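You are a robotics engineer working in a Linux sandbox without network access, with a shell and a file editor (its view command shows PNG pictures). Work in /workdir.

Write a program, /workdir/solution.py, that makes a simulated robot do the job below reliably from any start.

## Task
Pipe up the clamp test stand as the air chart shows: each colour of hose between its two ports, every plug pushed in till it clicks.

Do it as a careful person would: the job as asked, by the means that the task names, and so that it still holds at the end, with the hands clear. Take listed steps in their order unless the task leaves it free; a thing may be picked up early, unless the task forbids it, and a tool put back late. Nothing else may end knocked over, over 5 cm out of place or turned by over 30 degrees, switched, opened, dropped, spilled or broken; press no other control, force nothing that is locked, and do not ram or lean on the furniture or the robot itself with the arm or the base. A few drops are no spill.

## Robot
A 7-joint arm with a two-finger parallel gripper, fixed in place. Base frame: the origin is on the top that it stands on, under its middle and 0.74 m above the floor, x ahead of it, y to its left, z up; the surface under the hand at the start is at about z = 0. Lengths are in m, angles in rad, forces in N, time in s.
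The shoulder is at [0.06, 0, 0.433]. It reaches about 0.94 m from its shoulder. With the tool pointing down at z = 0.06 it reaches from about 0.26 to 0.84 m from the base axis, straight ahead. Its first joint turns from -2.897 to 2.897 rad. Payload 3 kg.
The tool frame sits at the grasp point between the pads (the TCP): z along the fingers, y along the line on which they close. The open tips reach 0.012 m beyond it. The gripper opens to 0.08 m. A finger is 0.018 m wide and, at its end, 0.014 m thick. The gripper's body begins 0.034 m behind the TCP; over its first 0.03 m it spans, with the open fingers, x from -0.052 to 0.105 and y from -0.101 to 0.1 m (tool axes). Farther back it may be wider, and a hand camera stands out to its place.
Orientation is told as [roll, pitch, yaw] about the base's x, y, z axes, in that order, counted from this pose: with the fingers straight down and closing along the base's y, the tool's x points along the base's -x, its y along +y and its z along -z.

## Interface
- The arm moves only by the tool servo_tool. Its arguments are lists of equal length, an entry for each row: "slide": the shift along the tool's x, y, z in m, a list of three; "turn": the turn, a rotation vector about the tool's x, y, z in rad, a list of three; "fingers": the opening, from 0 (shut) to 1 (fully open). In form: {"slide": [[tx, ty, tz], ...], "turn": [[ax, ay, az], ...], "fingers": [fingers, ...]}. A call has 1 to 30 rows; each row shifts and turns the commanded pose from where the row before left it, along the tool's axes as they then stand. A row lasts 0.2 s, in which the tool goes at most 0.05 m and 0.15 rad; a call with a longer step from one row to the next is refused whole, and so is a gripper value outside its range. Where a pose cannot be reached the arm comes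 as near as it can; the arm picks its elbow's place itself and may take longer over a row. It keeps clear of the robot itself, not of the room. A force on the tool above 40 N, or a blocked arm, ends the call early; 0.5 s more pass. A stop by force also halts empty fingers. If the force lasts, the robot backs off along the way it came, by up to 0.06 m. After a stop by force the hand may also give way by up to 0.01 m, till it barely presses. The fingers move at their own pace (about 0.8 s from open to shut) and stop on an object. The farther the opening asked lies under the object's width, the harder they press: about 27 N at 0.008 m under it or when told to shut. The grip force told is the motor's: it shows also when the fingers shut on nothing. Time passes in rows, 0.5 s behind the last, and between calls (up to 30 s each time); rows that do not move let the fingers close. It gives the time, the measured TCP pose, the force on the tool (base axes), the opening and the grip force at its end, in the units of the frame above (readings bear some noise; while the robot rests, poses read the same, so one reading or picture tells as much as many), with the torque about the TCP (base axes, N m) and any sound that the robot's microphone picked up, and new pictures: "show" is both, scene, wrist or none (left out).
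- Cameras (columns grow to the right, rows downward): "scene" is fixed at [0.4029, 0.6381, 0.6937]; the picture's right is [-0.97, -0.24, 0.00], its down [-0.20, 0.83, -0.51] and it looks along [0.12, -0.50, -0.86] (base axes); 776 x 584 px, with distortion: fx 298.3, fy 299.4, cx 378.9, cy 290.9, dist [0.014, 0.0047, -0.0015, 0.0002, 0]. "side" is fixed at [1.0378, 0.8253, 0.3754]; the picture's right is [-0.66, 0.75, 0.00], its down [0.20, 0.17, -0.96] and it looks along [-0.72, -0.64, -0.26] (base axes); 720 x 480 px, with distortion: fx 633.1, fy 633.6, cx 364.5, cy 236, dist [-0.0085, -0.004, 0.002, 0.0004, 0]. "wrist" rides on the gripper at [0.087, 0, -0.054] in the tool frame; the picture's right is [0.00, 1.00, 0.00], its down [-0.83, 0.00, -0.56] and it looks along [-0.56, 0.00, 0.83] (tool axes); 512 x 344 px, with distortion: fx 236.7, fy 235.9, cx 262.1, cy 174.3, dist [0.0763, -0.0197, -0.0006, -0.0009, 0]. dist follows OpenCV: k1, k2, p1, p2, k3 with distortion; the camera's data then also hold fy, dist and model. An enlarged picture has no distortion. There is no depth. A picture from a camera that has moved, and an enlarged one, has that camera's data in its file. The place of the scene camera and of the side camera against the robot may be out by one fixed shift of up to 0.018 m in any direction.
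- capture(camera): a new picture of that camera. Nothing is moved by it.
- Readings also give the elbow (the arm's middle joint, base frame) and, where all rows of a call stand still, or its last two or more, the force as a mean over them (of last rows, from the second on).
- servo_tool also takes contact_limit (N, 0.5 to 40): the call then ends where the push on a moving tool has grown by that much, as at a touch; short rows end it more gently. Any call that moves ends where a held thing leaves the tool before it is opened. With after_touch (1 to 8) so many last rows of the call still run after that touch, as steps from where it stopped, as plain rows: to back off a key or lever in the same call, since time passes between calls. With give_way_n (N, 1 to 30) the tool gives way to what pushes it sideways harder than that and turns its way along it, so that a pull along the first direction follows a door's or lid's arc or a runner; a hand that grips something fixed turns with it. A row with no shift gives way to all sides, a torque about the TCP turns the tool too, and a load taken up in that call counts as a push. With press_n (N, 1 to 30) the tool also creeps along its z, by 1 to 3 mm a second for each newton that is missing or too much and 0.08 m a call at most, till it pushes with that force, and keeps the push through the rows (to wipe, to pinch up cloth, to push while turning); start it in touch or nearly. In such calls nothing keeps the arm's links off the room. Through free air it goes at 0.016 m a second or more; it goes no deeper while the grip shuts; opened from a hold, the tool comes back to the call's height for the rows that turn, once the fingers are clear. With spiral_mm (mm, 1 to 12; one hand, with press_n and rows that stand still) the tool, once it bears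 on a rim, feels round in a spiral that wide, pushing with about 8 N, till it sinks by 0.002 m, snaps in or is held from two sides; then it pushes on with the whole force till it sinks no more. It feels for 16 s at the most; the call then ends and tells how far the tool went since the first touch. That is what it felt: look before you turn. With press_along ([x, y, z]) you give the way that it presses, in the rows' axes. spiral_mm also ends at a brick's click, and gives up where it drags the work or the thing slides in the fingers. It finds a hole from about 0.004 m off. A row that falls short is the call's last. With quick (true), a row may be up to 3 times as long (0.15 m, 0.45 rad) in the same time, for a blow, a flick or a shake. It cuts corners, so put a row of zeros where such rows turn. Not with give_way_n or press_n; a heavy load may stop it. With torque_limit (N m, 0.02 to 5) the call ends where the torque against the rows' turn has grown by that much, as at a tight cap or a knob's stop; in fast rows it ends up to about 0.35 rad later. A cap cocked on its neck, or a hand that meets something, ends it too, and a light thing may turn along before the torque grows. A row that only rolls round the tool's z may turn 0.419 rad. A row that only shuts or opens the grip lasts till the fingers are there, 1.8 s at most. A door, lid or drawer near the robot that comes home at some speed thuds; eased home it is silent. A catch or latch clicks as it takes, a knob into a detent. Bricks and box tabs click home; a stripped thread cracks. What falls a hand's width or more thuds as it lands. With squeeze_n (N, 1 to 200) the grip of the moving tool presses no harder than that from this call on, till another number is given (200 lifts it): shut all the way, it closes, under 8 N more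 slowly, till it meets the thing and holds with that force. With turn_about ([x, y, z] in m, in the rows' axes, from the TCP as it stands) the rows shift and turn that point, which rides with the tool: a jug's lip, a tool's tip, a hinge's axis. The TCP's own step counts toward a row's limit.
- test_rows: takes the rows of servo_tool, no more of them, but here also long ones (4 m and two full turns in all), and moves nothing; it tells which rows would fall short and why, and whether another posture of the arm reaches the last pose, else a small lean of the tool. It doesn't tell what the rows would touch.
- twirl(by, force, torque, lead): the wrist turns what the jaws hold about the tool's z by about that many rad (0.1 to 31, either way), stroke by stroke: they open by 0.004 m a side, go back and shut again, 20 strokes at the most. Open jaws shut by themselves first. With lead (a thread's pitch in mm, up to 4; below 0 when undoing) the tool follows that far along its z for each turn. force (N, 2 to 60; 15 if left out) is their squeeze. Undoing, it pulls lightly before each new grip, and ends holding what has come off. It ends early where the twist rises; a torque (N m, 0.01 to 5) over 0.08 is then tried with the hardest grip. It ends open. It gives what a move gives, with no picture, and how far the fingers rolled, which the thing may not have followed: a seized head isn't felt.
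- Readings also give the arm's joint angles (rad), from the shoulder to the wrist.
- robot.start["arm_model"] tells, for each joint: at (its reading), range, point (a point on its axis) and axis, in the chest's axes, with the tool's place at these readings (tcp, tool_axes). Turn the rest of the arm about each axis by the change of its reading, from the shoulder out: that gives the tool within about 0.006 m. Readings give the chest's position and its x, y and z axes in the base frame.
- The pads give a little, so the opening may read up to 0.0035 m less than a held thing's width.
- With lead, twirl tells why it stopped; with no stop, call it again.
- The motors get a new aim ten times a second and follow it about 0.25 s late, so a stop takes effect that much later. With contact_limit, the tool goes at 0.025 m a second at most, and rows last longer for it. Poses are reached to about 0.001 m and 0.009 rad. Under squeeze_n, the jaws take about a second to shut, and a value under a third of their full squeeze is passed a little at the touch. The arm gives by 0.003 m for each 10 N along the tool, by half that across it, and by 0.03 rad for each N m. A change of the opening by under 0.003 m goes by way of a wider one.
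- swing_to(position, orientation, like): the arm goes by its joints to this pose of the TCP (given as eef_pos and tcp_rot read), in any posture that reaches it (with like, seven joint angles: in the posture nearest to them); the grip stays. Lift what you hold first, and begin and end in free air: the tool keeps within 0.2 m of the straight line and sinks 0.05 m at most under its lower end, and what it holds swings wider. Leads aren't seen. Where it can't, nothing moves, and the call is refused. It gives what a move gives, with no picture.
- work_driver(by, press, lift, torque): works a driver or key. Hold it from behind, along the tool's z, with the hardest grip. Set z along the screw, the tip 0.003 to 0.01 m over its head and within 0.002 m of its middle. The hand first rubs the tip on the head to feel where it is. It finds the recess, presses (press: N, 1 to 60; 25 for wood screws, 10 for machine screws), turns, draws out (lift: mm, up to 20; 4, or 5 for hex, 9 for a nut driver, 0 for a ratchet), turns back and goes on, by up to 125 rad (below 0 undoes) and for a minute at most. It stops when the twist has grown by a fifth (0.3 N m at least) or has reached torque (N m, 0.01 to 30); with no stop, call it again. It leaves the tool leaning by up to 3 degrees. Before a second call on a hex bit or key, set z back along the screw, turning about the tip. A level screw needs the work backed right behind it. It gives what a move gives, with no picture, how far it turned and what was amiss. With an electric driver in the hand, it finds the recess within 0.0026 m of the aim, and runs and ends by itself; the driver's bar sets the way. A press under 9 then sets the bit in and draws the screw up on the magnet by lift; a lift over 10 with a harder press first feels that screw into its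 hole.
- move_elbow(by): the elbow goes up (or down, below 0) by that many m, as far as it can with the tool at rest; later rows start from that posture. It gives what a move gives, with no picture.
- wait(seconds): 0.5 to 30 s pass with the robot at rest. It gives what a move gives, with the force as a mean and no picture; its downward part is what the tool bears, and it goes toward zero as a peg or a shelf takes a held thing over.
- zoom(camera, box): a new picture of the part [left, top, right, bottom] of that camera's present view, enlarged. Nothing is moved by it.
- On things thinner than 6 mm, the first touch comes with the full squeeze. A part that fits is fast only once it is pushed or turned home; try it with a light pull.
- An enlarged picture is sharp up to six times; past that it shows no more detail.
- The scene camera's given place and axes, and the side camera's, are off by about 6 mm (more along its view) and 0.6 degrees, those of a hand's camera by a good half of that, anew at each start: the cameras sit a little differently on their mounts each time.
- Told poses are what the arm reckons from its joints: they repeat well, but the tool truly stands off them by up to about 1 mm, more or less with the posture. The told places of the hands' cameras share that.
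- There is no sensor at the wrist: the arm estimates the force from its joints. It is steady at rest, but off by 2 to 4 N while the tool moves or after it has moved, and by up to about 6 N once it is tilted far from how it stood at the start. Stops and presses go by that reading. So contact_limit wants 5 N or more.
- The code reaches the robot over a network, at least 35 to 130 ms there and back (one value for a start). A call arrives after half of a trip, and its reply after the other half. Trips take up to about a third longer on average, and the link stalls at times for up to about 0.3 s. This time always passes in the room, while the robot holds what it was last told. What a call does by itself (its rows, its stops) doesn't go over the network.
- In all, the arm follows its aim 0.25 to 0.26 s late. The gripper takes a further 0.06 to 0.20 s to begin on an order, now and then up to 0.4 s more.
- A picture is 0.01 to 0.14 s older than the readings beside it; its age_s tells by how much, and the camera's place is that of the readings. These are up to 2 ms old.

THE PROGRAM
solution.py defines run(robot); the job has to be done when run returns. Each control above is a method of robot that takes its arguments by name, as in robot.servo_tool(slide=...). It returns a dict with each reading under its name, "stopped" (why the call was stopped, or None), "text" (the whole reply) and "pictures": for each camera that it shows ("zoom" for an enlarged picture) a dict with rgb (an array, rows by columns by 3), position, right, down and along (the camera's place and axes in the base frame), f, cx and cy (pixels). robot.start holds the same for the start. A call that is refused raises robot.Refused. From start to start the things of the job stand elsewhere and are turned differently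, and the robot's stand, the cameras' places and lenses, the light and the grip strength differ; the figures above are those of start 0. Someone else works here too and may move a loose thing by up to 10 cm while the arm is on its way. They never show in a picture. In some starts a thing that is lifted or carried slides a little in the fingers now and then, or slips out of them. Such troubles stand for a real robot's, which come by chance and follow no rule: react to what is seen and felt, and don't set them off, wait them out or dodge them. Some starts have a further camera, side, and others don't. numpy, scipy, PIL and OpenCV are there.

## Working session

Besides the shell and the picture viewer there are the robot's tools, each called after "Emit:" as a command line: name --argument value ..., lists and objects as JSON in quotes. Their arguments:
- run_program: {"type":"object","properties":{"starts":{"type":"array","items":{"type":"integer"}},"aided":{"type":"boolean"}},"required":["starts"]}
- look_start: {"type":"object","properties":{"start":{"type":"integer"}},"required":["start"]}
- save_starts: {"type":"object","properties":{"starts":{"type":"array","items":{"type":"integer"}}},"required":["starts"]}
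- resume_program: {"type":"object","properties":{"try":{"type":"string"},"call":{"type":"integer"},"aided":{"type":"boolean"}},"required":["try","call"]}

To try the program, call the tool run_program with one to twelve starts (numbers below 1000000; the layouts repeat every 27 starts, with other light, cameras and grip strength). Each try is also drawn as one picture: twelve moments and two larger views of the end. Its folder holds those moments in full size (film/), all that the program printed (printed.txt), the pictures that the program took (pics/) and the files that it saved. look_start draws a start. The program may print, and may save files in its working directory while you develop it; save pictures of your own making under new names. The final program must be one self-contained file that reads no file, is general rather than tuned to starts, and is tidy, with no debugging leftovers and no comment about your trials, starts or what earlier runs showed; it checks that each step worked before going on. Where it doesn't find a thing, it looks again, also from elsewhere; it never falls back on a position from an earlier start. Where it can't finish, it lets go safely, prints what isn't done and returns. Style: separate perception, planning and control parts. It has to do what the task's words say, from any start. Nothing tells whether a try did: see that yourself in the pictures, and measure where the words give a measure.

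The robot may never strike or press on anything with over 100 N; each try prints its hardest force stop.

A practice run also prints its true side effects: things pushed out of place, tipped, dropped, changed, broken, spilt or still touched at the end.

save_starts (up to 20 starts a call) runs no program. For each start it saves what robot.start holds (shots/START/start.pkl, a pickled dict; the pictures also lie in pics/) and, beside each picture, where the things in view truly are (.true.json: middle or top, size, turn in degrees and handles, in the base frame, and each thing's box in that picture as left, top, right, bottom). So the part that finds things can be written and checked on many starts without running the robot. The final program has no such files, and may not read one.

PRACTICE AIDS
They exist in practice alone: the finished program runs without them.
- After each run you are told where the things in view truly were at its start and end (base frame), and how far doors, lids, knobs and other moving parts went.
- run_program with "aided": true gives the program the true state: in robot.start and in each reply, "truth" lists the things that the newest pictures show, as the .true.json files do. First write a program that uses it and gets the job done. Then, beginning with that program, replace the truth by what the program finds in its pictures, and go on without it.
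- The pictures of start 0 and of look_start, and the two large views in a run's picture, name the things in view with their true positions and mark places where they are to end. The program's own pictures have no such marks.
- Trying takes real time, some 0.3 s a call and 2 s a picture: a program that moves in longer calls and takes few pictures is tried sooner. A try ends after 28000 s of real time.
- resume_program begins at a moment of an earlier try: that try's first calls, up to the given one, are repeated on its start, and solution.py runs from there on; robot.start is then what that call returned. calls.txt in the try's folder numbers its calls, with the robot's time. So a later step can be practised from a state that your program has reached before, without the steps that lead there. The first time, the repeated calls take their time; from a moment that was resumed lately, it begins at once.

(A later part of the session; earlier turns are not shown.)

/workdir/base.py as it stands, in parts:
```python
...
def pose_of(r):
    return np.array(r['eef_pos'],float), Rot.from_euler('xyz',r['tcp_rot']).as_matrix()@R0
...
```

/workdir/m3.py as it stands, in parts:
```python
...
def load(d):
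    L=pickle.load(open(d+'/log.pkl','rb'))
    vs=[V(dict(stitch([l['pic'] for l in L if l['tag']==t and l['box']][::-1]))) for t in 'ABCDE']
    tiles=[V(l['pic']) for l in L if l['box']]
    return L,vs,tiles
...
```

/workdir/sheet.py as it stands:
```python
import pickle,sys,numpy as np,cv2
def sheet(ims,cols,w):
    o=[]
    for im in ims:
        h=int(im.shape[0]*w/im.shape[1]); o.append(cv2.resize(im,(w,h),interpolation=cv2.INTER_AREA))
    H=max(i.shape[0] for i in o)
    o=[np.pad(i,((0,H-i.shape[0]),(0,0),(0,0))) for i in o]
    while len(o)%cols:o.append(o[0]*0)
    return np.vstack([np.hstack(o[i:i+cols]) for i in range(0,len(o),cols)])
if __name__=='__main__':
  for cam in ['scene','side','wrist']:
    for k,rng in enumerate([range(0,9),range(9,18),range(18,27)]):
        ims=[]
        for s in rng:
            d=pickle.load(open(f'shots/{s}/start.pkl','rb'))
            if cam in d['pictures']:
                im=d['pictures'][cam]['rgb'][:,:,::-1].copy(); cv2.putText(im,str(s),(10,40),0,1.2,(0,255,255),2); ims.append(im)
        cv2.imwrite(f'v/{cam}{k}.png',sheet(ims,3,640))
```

View /workdir/v/a.png

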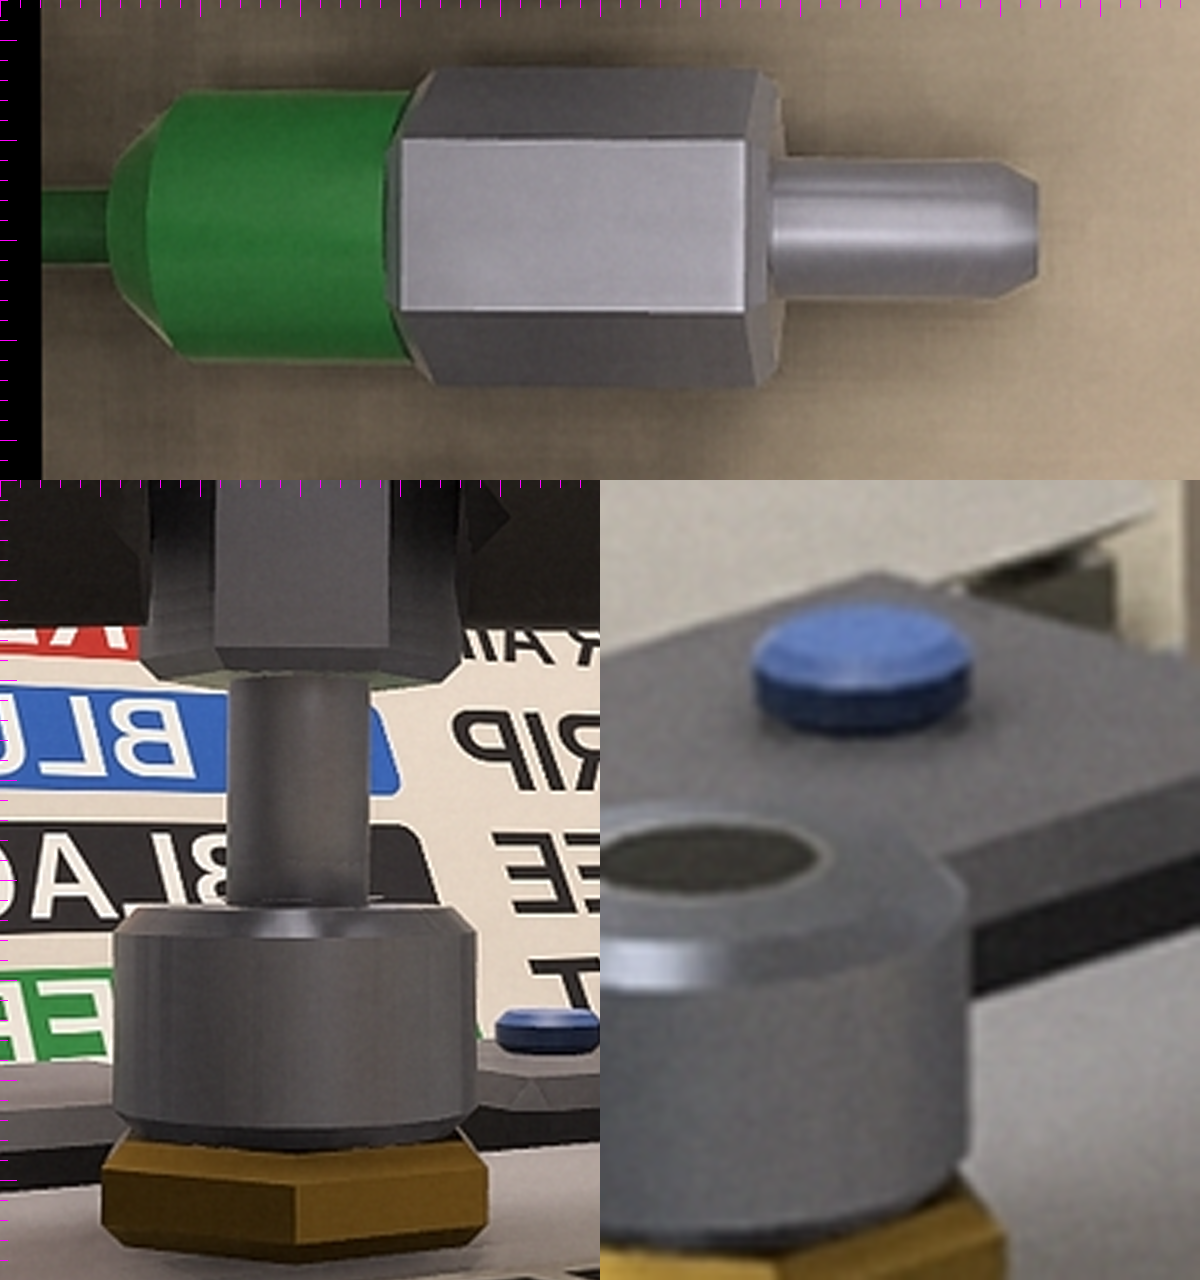

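```bash
mkdir -p /workdir/src; cd /workdir; cat > src/00_head.py <<'E'
"""Pipe up the clamp test stand as its air chart shows.

The plugs lie flat and the ports face up.  So a plug is taken with the hand
leaning 45 degrees over its hose and put in with the hand leaning 45 degrees
the other way; in both poses the hand camera sees the plug from the side.

Parts: known shapes, perception, planning, control.  Units are m, N and, for
the hand's heading and lean, degrees.
"""
import itertools
from dataclasses import dataclass, field, replace

import cv2
import numpy as np
from scipy import ndimage, sparse
from scipy.optimize import least_squares, linear_sum_assignment
from scipy.sparse.csgraph import dijkstra
from scipy.spatial import cKDTree
from scipy.spatial.transform import Rotation

# =============================================================================
# Known shapes.  The stand's frame lies on the bench under the middle valve
# port, x along the row of valve ports and y toward the bench's front edge.
# =============================================================================

UP = np.array([0.0, 0.0, 1.0])
COLOURS = ("red", "blue", "black", "green", "yellow")

PORTS = {
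    "valve SUPPLY": (0.084, 0.0, 0.0585),
    "valve GRIP": (0.042, 0.0, 0.0585),
    "valve FREE": (0.0, 0.0, 0.0585),
    "valve LIFT": (-0.042, 0.0, 0.0585),
    "valve DROP": (-0.084, 0.0, 0.0585),
    "regulator AIR": (0.212, 0.006, 0.0585),
    "clamp CLOSE": (0.143, -0.086, 0.0705),
    "clamp OPEN": (0.232, -0.086, 0.0705),
    "pin unit UP": (-0.153, -0.061, 0.0705),
    "pin unit DOWN": (-0.242, -0.061, 0.0705),
}
PORT_RADIUS = 0.009

# Boxes are (x from, x to, y from, y to, z from, z to).
PLATE = (-0.328, 0.328, -0.116, 0.047, 0.0, 0.010)
FITTINGS = (
    (-0.108, 0.108, -0.018, 0.034, 0.0, 0.042),     # valve block
    (-0.096, 0.054, -0.086, -0.018, 0.0, 0.050),    # solenoids
    (0.192, 0.276, -0.006, 0.038, 0.0, 0.042),      # regulator
    (0.244, 0.276, 0.0, 0.032, 0.0, 0.066),         # its knob
    (0.126, 0.249, -0.098, -0.054, 0.0, 0.054),     # clamp cylinder
    (0.250, 0.290, -0.096, -0.054, 0.0, 0.080),     # clamp head
    (0.275, 0.330, -0.084, -0.066, 0.08, 0.110),    # clamp lever
    (-0.259, -0.136, -0.073, -0.029, 0.0, 0.054),   # pin unit
    (-0.320, -0.259, -0.063, -0.037, 0.0, 0.045),   # its pin
    (0.276, 0.345, -0.005, 0.024, 0.0, 0.032),      # supply line
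    (0.328, 0.360, -0.400, 0.005, 0.0, 0.024),
)
BENCH_FRONT = 0.28                  # the bench's edge, in the stand's frame
CHART_FRONT = -0.12                 # the chart's foot stays behind the plate

# The robot's own mounting, in the base frame.
ROBOT_MOUNT = (
    (-0.24, 0.150, -0.18, 0.218, 0.072, 0.101),     # platform
    (-0.14, 0.135, -0.10, 0.150, 0.0, 0.30),        # foot
    (-0.23, -0.13, 0.09, 0.190, 0.1, 1.0),          # camera pole
)

# A plug, measured from its middle toward its nose.
PLUG_HALF = 0.0225
PLUG_REST = 0.007                   # height of its axis when it lies flat
SHOULDER = 0.0095                   # the face that seats on the port
COLLAR_AT = -0.015
HEX_RADIUS = 0.00808
HEX_SPAN = (-0.0077, 0.0087)
HOSE_LENGTH = 0.40
HOSE_RADIUS = 0.002


def unit(v):
    return v / np.linalg.norm(v, axis=-1, keepdims=True)


def rotation(vector):
    return Rotation.from_rotvec(vector).as_matrix()


def heading_vector(degrees):
    a = np.radians(degrees)
    return np.stack([np.cos(a), np.sin(a), np.zeros_like(a)], -1)


def heading_of(v):
    return np.degrees(np.arctan2(v[..., 1], v[..., 0]))


def box_corners(box):
    return np.array(list(itertools.product(box[0:2], box[2:4], box[4:6])))


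@dataclass
class Frame:
    """A place and three axes (the columns of `axes`)."""
    origin: np.ndarray
    axes: np.ndarray

    def to_base(self, points):
        return np.asarray(points) @ self.axes.T + self.origin

    def to_local(self, points):
        return (np.asarray(points) - self.origin) @ self.axes

    def shifted(self, by):
        return Frame(self.origin + by, self.axes)


@dataclass
class Part:
    """A plug or a port: its middle, its axis and a mark of its roll."""
    centre: np.ndarray
    axis: np.ndarray
    flat: np.ndarray

    def moved(self, step):
        turn = rotation(step[3:])
        return Part(self.centre + step[:3], turn @ self.axis, turn @ self.flat)

    def within(self, frame):
        return Part(frame.to_local(self.centre), self.axis @ frame.axes, self.flat @ frame.axes)

    def carried_by(self, frame):
        return Part(frame.to_base(self.centre), frame.axes @ self.axis, frame.axes @ self.flat)

    def point(self, along):
        return self.centre + np.multiply.outer(along, self.axis)


def port_boxes():
    r = PORT_RADIUS
    return tuple((x - r, x + r, y - r, y + r, 0.0, z) for x, y, z in PORTS.values())


def floor_height(local):
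    """Height of the bench or the stand's plate under points of the stand's frame."""
    x, y = local[..., 0], local[..., 1]
    return PLATE[5] * ((x > PLATE[0]) & (x < PLATE[1]) & (y > PLATE[2]) & (y < PLATE[3]))


E
cat > src/10_pictures.py <<'E'
# =============================================================================
# Perception
# =============================================================================

class Picture:
    """An enlarged, hence undistorted, picture with its camera."""

    def __init__(self, data, mount=np.zeros(6)):
        self.rgb = np.asarray(data["rgb"], np.float32)
        self.f = float(data["f"])
        self.middle = np.array([data["cx"], data["cy"]], float)
        axes = np.column_stack([data["right"], data["down"], data["along"]])
        self.told = Frame(np.array(data["position"], float), Rotation.from_matrix(axes).as_matrix())
        self.remount(mount)

    def remount(self, mount):
        """Correct the told camera pose by a shift and a turn in its own axes."""
        self.camera = Frame(self.told.to_base(mount[:3]), self.told.axes @ rotation(mount[3:]))
        self.eye = self.camera.origin

    def project(self, points):
        local = self.camera.to_local(points)
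        return self.middle + self.f * local[..., :2] / np.maximum(local[..., 2:], 1e-6)

    def rays(self, pixels):
        flat = (np.asarray(pixels) - self.middle) / self.f
        return flat @ self.camera.axes[:, :2].T + self.camera.axes[:, 2]

    def scale(self, point):
        """Pixels to the metre at a point."""
        return self.f / self.camera.to_local(point)[2]

    def shows(self, points):
        pixels = self.project(points)
        return np.all((pixels > 1) & (pixels < np.array(self.rgb.shape[1::-1]) - 2), -1)

    def colours_at(self, points):
        return lookup(self.rgb, self.project(points))


def lookup(image, pixels):
    """Bilinear samples of an image at a two-dimensional array of pixels."""
    return cv2.remap(image, np.asarray(pixels, np.float32), None, cv2.INTER_LINEAR,
                     borderMode=cv2.BORDER_REPLICATE)


def plane_grid(xs, ys, z):
    x, y = np.meshgrid(xs, ys)
    return np.stack([x, y, np.full_like(x, z)], -1)


def disc(radius):
    return cv2.getStructuringElement(cv2.MORPH_ELLIPSE, (2 * radius + 1, 2 * radius + 1))


# ---- the stand --------------------------------------------------------------

def centre_of_hole(picture, guess):
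    """Fit a circle to the rim of a dark hole; None if it is no port's hole."""
    spokes = heading_vector(np.arange(0.0, 360.0, 10.0))
    radii = np.arange(0.0015, 0.0058, 0.0001)
    design = np.column_stack([spokes[:, :2], np.ones(len(spokes))])
    centre = guess.copy()
    for _ in range(2):
        grey = picture.colours_at(centre + spokes[:, None] * radii[:, None]).mean(-1)
        rise = np.maximum(np.diff(grey, axis=1), 1e-3) ** 3
        rim = rise @ (radii[1:] - 0.00005) / rise.sum(1)
        circle = np.linalg.lstsq(design, rim, rcond=None)[0]
        centre[:2] += circle[:2]
    is_round = np.std(rim - design @ circle) < 0.00025
    return centre if is_round and 0.0033 < circle[2] < 0.0046 else None


def find_holes(picture):
    """Dark discs in bright rings, placed at the ports' mean height."""
    step, height = 0.0007, 0.064
    rows, columns = picture.rgb.shape[:2]
    rays = picture.rays([(0, 0), (columns, 0), (0, rows), (columns, rows)])
    corners = picture.eye + rays * (height - picture.eye[2]) / np.minimum(rays[:, 2:], -0.5)
    low, high = corners.min(0), corners.max(0)
    grid = plane_grid(np.arange(low[0], high[0], step), np.arange(low[1], high[1], step), height)
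    grey = cv2.GaussianBlur(np.log(picture.colours_at(grid).mean(-1) + 10), (0, 0), 0.8)

    def ring(radius, count):
        shifts = np.rint(heading_vector(np.arange(count) * 360.0 / count) * radius / step)
        return np.array([np.roll(grey, (int(dy), int(dx)), (0, 1)) for dx, dy, _ in shifts])

    contrast = ring(0.0055, 16).min(0) - np.maximum(grey, ring(0.0021, 8).max(0))
    contrast *= ndimage.binary_erosion(picture.shows(grid), iterations=10)
    peaks = (contrast == ndimage.maximum_filter(contrast, 11)) & (contrast > 0.15)
    centres = [centre_of_hole(picture, guess) for guess in grid[peaks]]
    return [centre for centre in centres if centre is not None]


def level_frame(x, y, yaw):
    return Frame(np.array([x, y, 0.0]), rotation(UP * yaw))


def locate_stand(pictures):
    """The stand's frame and the hand camera's mounting error, from the ports' holes.

    Returns None unless enough of the pattern of ports is seen.
    """
    seen = [(picture, hole) for picture in pictures for hole in find_holes(picture)]
    if len(seen) < 7:
        return None
    model = np.array(list(PORTS.values()))
    holes = np.array([hole for _, hole in seen])

    def gaps(place):
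        return np.linalg.norm((holes[:, None] - level_frame(*place).to_base(model))[..., :2], axis=2)

    guesses = [(*(hole - rotation(UP * yaw) @ port)[:2], yaw)
               for hole in holes for port in model[1:4] for yaw in np.linspace(-0.5, 0.5, 21)]
    place = min(guesses, key=lambda guess: np.minimum(gaps(guess).min(0), 0.02).sum())
    matches = [(picture, picture.project(hole), gap.argmin())
               for (picture, hole), gap in zip(seen, gaps(place)) if gap.min() < 0.02]
    if len({port for _, _, port in matches}) < 7:
        return None

    def misfit(x):
        for picture in pictures:
            picture.remount(x[3:])
        ports = level_frame(*x[:3]).to_base(model)
        errors = [picture.project(ports[port]) - pixel for picture, pixel, port in matches]
        return np.concatenate(errors + [x[3:6] * 100, x[6:] * 50])

    start = np.concatenate([place, np.zeros(6)])
    rough = least_squares(misfit, start, loss="soft_l1", x_scale=0.01).x
    best = least_squares(misfit, rough, loss="cauchy", f_scale=0.7, x_scale=0.01).x
    if np.median(np.abs(misfit(best))) > 1.0:
        return None
    return level_frame(*best[:3]), best[3:]


E
cat > src/12_fit.py <<'E'
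# ---- exact poses of plugs and ports, from their edges -----------------------

def facing(part, eye):
    """Unit vectors across a part's axis, toward the eye and sideways, and the eye's distance."""
    toward = eye - part.centre
    toward = toward - (toward @ part.axis) * part.axis
    distance = np.linalg.norm(toward)
    return toward / distance, np.cross(part.axis, toward / distance), distance


def pieces(line):
    return np.stack([line[:-1], line[1:]], 1)


def flanks(part, eye, start, end, count):
    """Both sides of a turned surface between two (along, radius) stations."""
    toward, side, distance = facing(part, eye)
    along, radius = np.linspace(start, end, count + 1).T
    middle = part.point(along) + np.outer(radius ** 2 / distance, toward)
    half = np.outer(radius * np.sqrt(np.maximum(1 - (radius / distance) ** 2, 0.01)), side)
    return [pieces(middle + half), pieces(middle - half)]


def arc(part, eye, along, radius, angles):
    toward, side, _ = facing(part, eye)
    spokes = heading_vector(np.asarray(angles, float))[:, :2] @ np.array([toward, side])
    return pieces(part.point(along) + radius * spokes)


def plug_edges(plug, eye):
    """The edges that a plug shows to the eye, as short straight pieces."""
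    edges = (flanks(plug, eye, (0.0125, 0.0035), (0.0200, 0.0035), 3)
             + flanks(plug, eye, (0.0201, 0.0035), (0.0225, 0.0024), 1)
             + flanks(plug, eye, (-0.0198, 0.00675), (-0.0105, 0.00675), 3)
             + flanks(plug, eye, (-0.0222, 0.0046), (-0.0200, 0.00675), 1))
    from_nose = (eye - plug.point(PLUG_HALF)) @ plug.axis > 0
    edges.append(arc(plug, eye, PLUG_HALF, 0.0024, np.array([-55, 0, 55]) + 180 * from_nose))
    edges.append(arc(plug, eye, -0.0200, 0.00675, np.linspace(-60, 60, 5)))
    across = np.array([plug.flat, np.cross(plug.axis, plug.flat)])
    normals = heading_vector(np.arange(6) * 60.0)[:, :2] @ across
    corners = heading_vector(np.arange(7) * 60.0 - 30)[:, :2] @ across * HEX_RADIUS
    shown = normals @ unit(eye - plug.centre) > 0.2
    for k in range(6):
        if shown[k] or shown[k - 1]:
            edges.append(pieces(plug.point(np.linspace(*HEX_SPAN, 4)) + corners[k]))
        if shown[k]:
            edges += [pieces(plug.point(end) + np.linspace(corners[k], corners[k + 1], 3))
                      for end in HEX_SPAN]
    return np.concatenate(edges)


def port_edges(port, eye):
    """The edges of a port's ring, seen from the side and a little above."""
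    return np.concatenate(
        flanks(port, eye, (-0.0100, PORT_RADIUS), (-0.0015, PORT_RADIUS), 4)
        + [arc(port, eye, 0.0, 0.0040, np.linspace(0, 360, 13)),
           arc(port, eye, 0.0, 0.0078, np.linspace(120, 240, 6)),
           arc(port, eye, -0.0012, PORT_RADIUS, np.linspace(-60, 60, 6))])


class EdgeFitter:
    """Lays the edges of a known shape on those of a close picture."""

    ALONG = np.linspace(0.1, 0.9, 7)[:, None]

    def __init__(self, picture, edges_of):
        self.picture, self.edges_of = picture, edges_of
        self.tone = np.log(picture.rgb + 25)

    def _pixels(self, edges):
        """Sample points on each piece, and the piece's normal, in the picture."""
        ends = self.picture.project(edges)
        run = ends[:, 1] - ends[:, 0]
        return ends[:, None, 0] + self.ALONG * run[:, None], unit(run[:, ::-1] * (1, -1) + 1e-9)

    def search(self, guesses, reach, keep=3):
        """Shift each guess across the view by up to `reach`; the best ones first."""
        picture = self.picture
        scale = picture.scale(guesses[0].centre)
        cell = 0.00025
        shrink = 1 / (cell * scale)
        small = cv2.resize(self.tone, None, fx=shrink, fy=shrink, interpolation=cv2.INTER_AREA)
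        small = cv2.GaussianBlur(small, (0, 0), 0.8)
        gy, gx = np.gradient(small, axis=(0, 1))
        xx, xy, yy = (gx * gx).mean(-1), (gx * gy).mean(-1), (gy * gy).mean(-1)
        span = int(reach / cell)
        margin = 2 * span + 1
        double_angle = np.stack([xx - yy, 2 * xy]) / (xx + yy + 0.02 ** 2)
        double_angle = np.pad(double_angle, ((0, 0), (margin, margin), (margin, margin)))
        limit = np.array(double_angle.shape[:0:-1]) - margin
        found = []
        for guess in guesses:
            points, normals = self._pixels(self.edges_of(guess, picture.eye))
            cells = np.rint((points[:, ::3] + 0.5) * shrink - 0.5).astype(int) + margin - span
            score = np.zeros((margin, margin), np.float32)
            for piece, (nx, ny) in zip(np.clip(cells, 0, limit), normals):
                window = sum(double_angle[:, y:y + margin, x:x + margin] for x, y in piece)
                score += (nx * nx - ny * ny) * window[0] + 2 * nx * ny * window[1]
            dy, dx = np.unravel_index(score.argmax(), score.shape)
            shift = picture.camera.axes[:, :2] @ (dx - span, dy - span) * cell
            found.append((score.max() / np.sqrt(len(normals)), replace(guess, centre=guess.centre + shift)))
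        found.sort(key=lambda item: -item[0])
        return [part for _, part in found[:keep]]

    def _measure(self, edges, reach, scale):
        """For each piece: offset (m) to the strongest edge nearby, its strength, the normal."""
        points, normals = self._pixels(edges)
        step = 0.00005
        count = int(reach / step) + 6
        offsets = np.arange(-count, count + 1) * step
        probes = points[:, :, None] + normals[:, None, None] * offsets[:, None] * scale
        profiles = lookup(self.tone, probes.reshape(-1, len(offsets), 2))
        profiles = profiles.reshape(len(edges), -1, len(offsets), 3).mean(1)
        slope = ndimage.gaussian_filter1d(profiles, 1.6, axis=1, order=1)
        slope = np.sqrt((slope ** 2).mean(-1))
        is_peak = (slope >= np.roll(slope, 1, 1)) & (slope >= np.roll(slope, -1, 1))
        favour = np.sqrt(slope) * is_peak * np.exp(-0.7 * (offsets / reach) ** 2)
        best = favour[:, 6:-6].argmax(1) + 6
        left, top, right = (slope[np.arange(len(edges)), best + k] for k in (-1, 0, 1))
        fine = np.clip(0.5 * (left - right) / np.minimum(left - 2 * top + right, -1e-9), -1, 1)
        strength = top ** 2 / (top ** 2 + 0.006 ** 2) * self.picture.shows(edges).all(1)
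        return offsets[best] + fine * step, strength, normals

    def refine(self, part, firmness):
        """Returns the fitted part and the share of its edges that were found.

        `firmness` weighs how little it may shift (three numbers) and turn (three more).
        """
        picture = self.picture
        firmness = np.asarray(firmness, float)
        total = np.zeros(6)
        for reach in (0.0009, 0.0007, 0.0005, 0.0004, 0.0003, 0.0003):
            scale = picture.scale(part.centre)
            edges = self.edges_of(part, picture.eye)
            offsets, strength, normals = self._measure(edges, reach, scale)
            middles = edges.mean(1)
            arms = middles - part.centre
            motions = [np.broadcast_to(e, arms.shape) for e in np.eye(3)]
            motions += [np.cross(e, arms) for e in np.eye(3)]
            here = picture.project(middles)
            jacobian = np.column_stack([
                ((picture.project(middles + 1e-5 * motion) - here) * normals).sum(1)
                for motion in motions]) / (1e-5 * scale)
            step = np.zeros(6)
            for tolerance in (reach, reach / 2, reach / 4, reach / 4):
                weight = strength / (1 + ((offsets - jacobian @ step) / tolerance) ** 2) / 0.0001 ** 2
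                normal = jacobian.T @ (jacobian * weight[:, None]) + np.diag(firmness ** 2)
                step = np.linalg.solve(normal, jacobian.T @ (weight * offsets) - firmness ** 2 * total)
            total += step
            part = part.moved(step)
        agreement = strength / (1 + ((offsets - jacobian @ step) / 0.00012) ** 4)
        return part, agreement.mean()

    def fit(self, guesses, reach, firmness):
        fits = [self.refine(part, firmness) for part in self.search(guesses, reach)]
        return max(fits, key=lambda item: item[1])


def variants(plug, yaws=(0,), pitches=(0,), rolls=(0,)):
    """The plug turned about its middle by every combination of these angles."""
    side = np.cross(plug.axis, plug.flat)
    turned = []
    for yaw, pitch, roll in itertools.product(yaws, pitches, rolls):
        turn = (rotation(plug.flat * np.radians(yaw)) @ rotation(side * np.radians(pitch))
                @ rotation(plug.axis * np.radians(roll)))
        turned.append(Part(plug.centre, turn @ plug.axis, turn @ plug.flat))
    return turned


E
cat > build.sh <<'E'
#!/bin/bash
cd /workdir; cat src/[0-8]*.py > sol.py; cp sol.py solution.py
for f in "$@"; do cat $f >> solution.py; done
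E
chmod +x build.sh; ./build.sh; cat > t1.py <<'E'
from sol import *
import pickle,time
from sheet import sheet
from base import pose_of
np.set_printoptions(precision=4,suppress=True,linewidth=200)
def overlay(p,E):
    im=p.rgb.astype(np.uint8)[:,:,::-1].copy()
    for a,b in p.project(E): 
        m=(a+b)/2;cv2.line(im,tuple(np.int32((a*.5+m*.5)*16)),tuple(np.int32((b*.5+m*.5)*16)),(255,0,255),1,cv2.LINE_AA,4)
    return im
if __name__=='__main__':
  for s in [0,2,7,11,19,26]:
    L=pickle.load(open(f'runs/006_start{s}/log.pkl','rb'))
    for tags in ['ABCDE','BD','D']:
        t=time.time();r=locate_stand([Picture(l['pic']) for l in L if l['box'] and l['tag'] in tags])
        print(s,tags,r and (r[0].origin,round(heading_of(r[0].axes[:,0]),2),r[1]),round(time.time()-t,1))
  m=np.array([-0.0011,0.0005,0.0013,0.004,0.0007,0.0003])
  L=pickle.load(open('runs/004_start0/log.pkl','rb'));ims=[]
  for i in [0,1,3,4]:
    p=Picture(L[i]['pic'],m);g=Part(np.array([.17,.341,.007+.13*(i==4)]),heading_vector(180.),UP)
    t=time.time();f,q=EdgeFitter(p,plug_edges).fit(variants(g,range(-12,13,3),(0,),(0,30)),.008,[50,50,50,3,3,3])
    print(f.centre,heading_of(f.axis).round(1),np.degrees(np.arcsin(f.axis[2])).round(1),f.flat,round(q,2),round(time.time()-t,2),f.within(Frame(*pose_of(L[i]['read']))).centre)
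    ims.append(overlay(p,plug_edges(f,p.eye)))
  cv2.imwrite('v/a.png',sheet(ims,2,512))
E
python3 t1.py
```

```text
0 ABCDE (array([0.4305, 0.1274, 0.    ]), np.float64(-0.1), array([-0.0012,  0.0007,  0.0015,  0.0046,  0.0009,  0.0004])) 0.9
0 BD (array([0.4307, 0.1274, 0.    ]), np.float64(-0.01), array([-0.0014,  0.0007,  0.0013,  0.0043,  0.0018, -0.0009])) 0.3
0 D None 0.2
2 ABCDE (array([0.4809, 0.1272, 0.    ]), np.float64(0.01), array([-0.0019,  0.0016, -0.0029, -0.003 ,  0.0033,  0.0038])) 0.9
2 BD (array([0.4786, 0.1263, 0.    ]), np.float64(-1.08), array([-0.001 ,  0.0015, -0.0031, -0.0028, -0.0036,  0.0221])) 0.4
2 D None 0.2
7 ABCDE (array([0.4805, 0.1274, 0.    ]), np.float64(0.01), array([-0.0028, -0.0031,  0.0034, -0.0052, -0.0095,  0.0039])) 1.1
7 BD (array([0.4808, 0.1273, 0.    ]), np.float64(0.12), array([-0.0029, -0.003 ,  0.0034, -0.0048, -0.0089,  0.0021])) 0.4
7 D None 0.2
11 ABCDE (array([0.479, 0.126, 0.   ]), np.float64(-0.01), array([-0.0012,  0.0003, -0.0013,  0.0035,  0.0009, -0.0083])) 1.2
11 BD (array([0.4813, 0.1265, 0.    ]), np.float64(1.02), array([-0.0015,  0.0012, -0.001 ,  0.0051,  0.0048, -0.0251])) 0.4
11 D None 0.2
19 ABCDE (array([0.4789, 0.0782, 0.    ]), np.float64(0.2), array([-0.001 , -0.0012, -0.0036, -0.006 ,  0.0004, -0.0053])) 0.9
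19 BD None 0.3
19 D None 0.1
26 ABCDE (array([0.4793, 0.1773, 0.    ]), np.float64(-0.01), array([ 0.0006, -0.0013, -0.0081,  0.0043,  0.0018, -0.0016])) 0.9
26 BD (array([0.4794, 0.1771, 0.    ]), np.float64(0.0), array([ 0.0004, -0.0019, -0.0085,  0.0025,  0.0023, -0.0018])) 0.4
26 D (array([0.48  , 0.1807, 0.    ]), np.float64(-0.15), array([-0.    ,  0.0016, -0.0069,  0.003 ,  0.0009,  0.0004])) 0.2
[0.1685 0.3435 0.0063] -177.2 1.6 [0.0284 0.0041 0.9996] 0.71 0.09 [-0.0239  0.      0.0324]
[0.1686 0.3437 0.0062] -176.5 2.0 [ 0.0352 -0.0029  0.9994] 0.75 0.1 [-0.0032  0.0006  0.0104]
[0.1686 0.3431 0.0063] -176.4 1.9 [ 0.0343 -0.0042  0.9994] 0.73 0.1 [-0.0031  0.      0.0104]
[0.1685 0.3427 0.1372] -177.2 2.4 [0.0411 0.004  0.9991] 0.82 0.1 [-0.0023  0.0003  0.0106]
```

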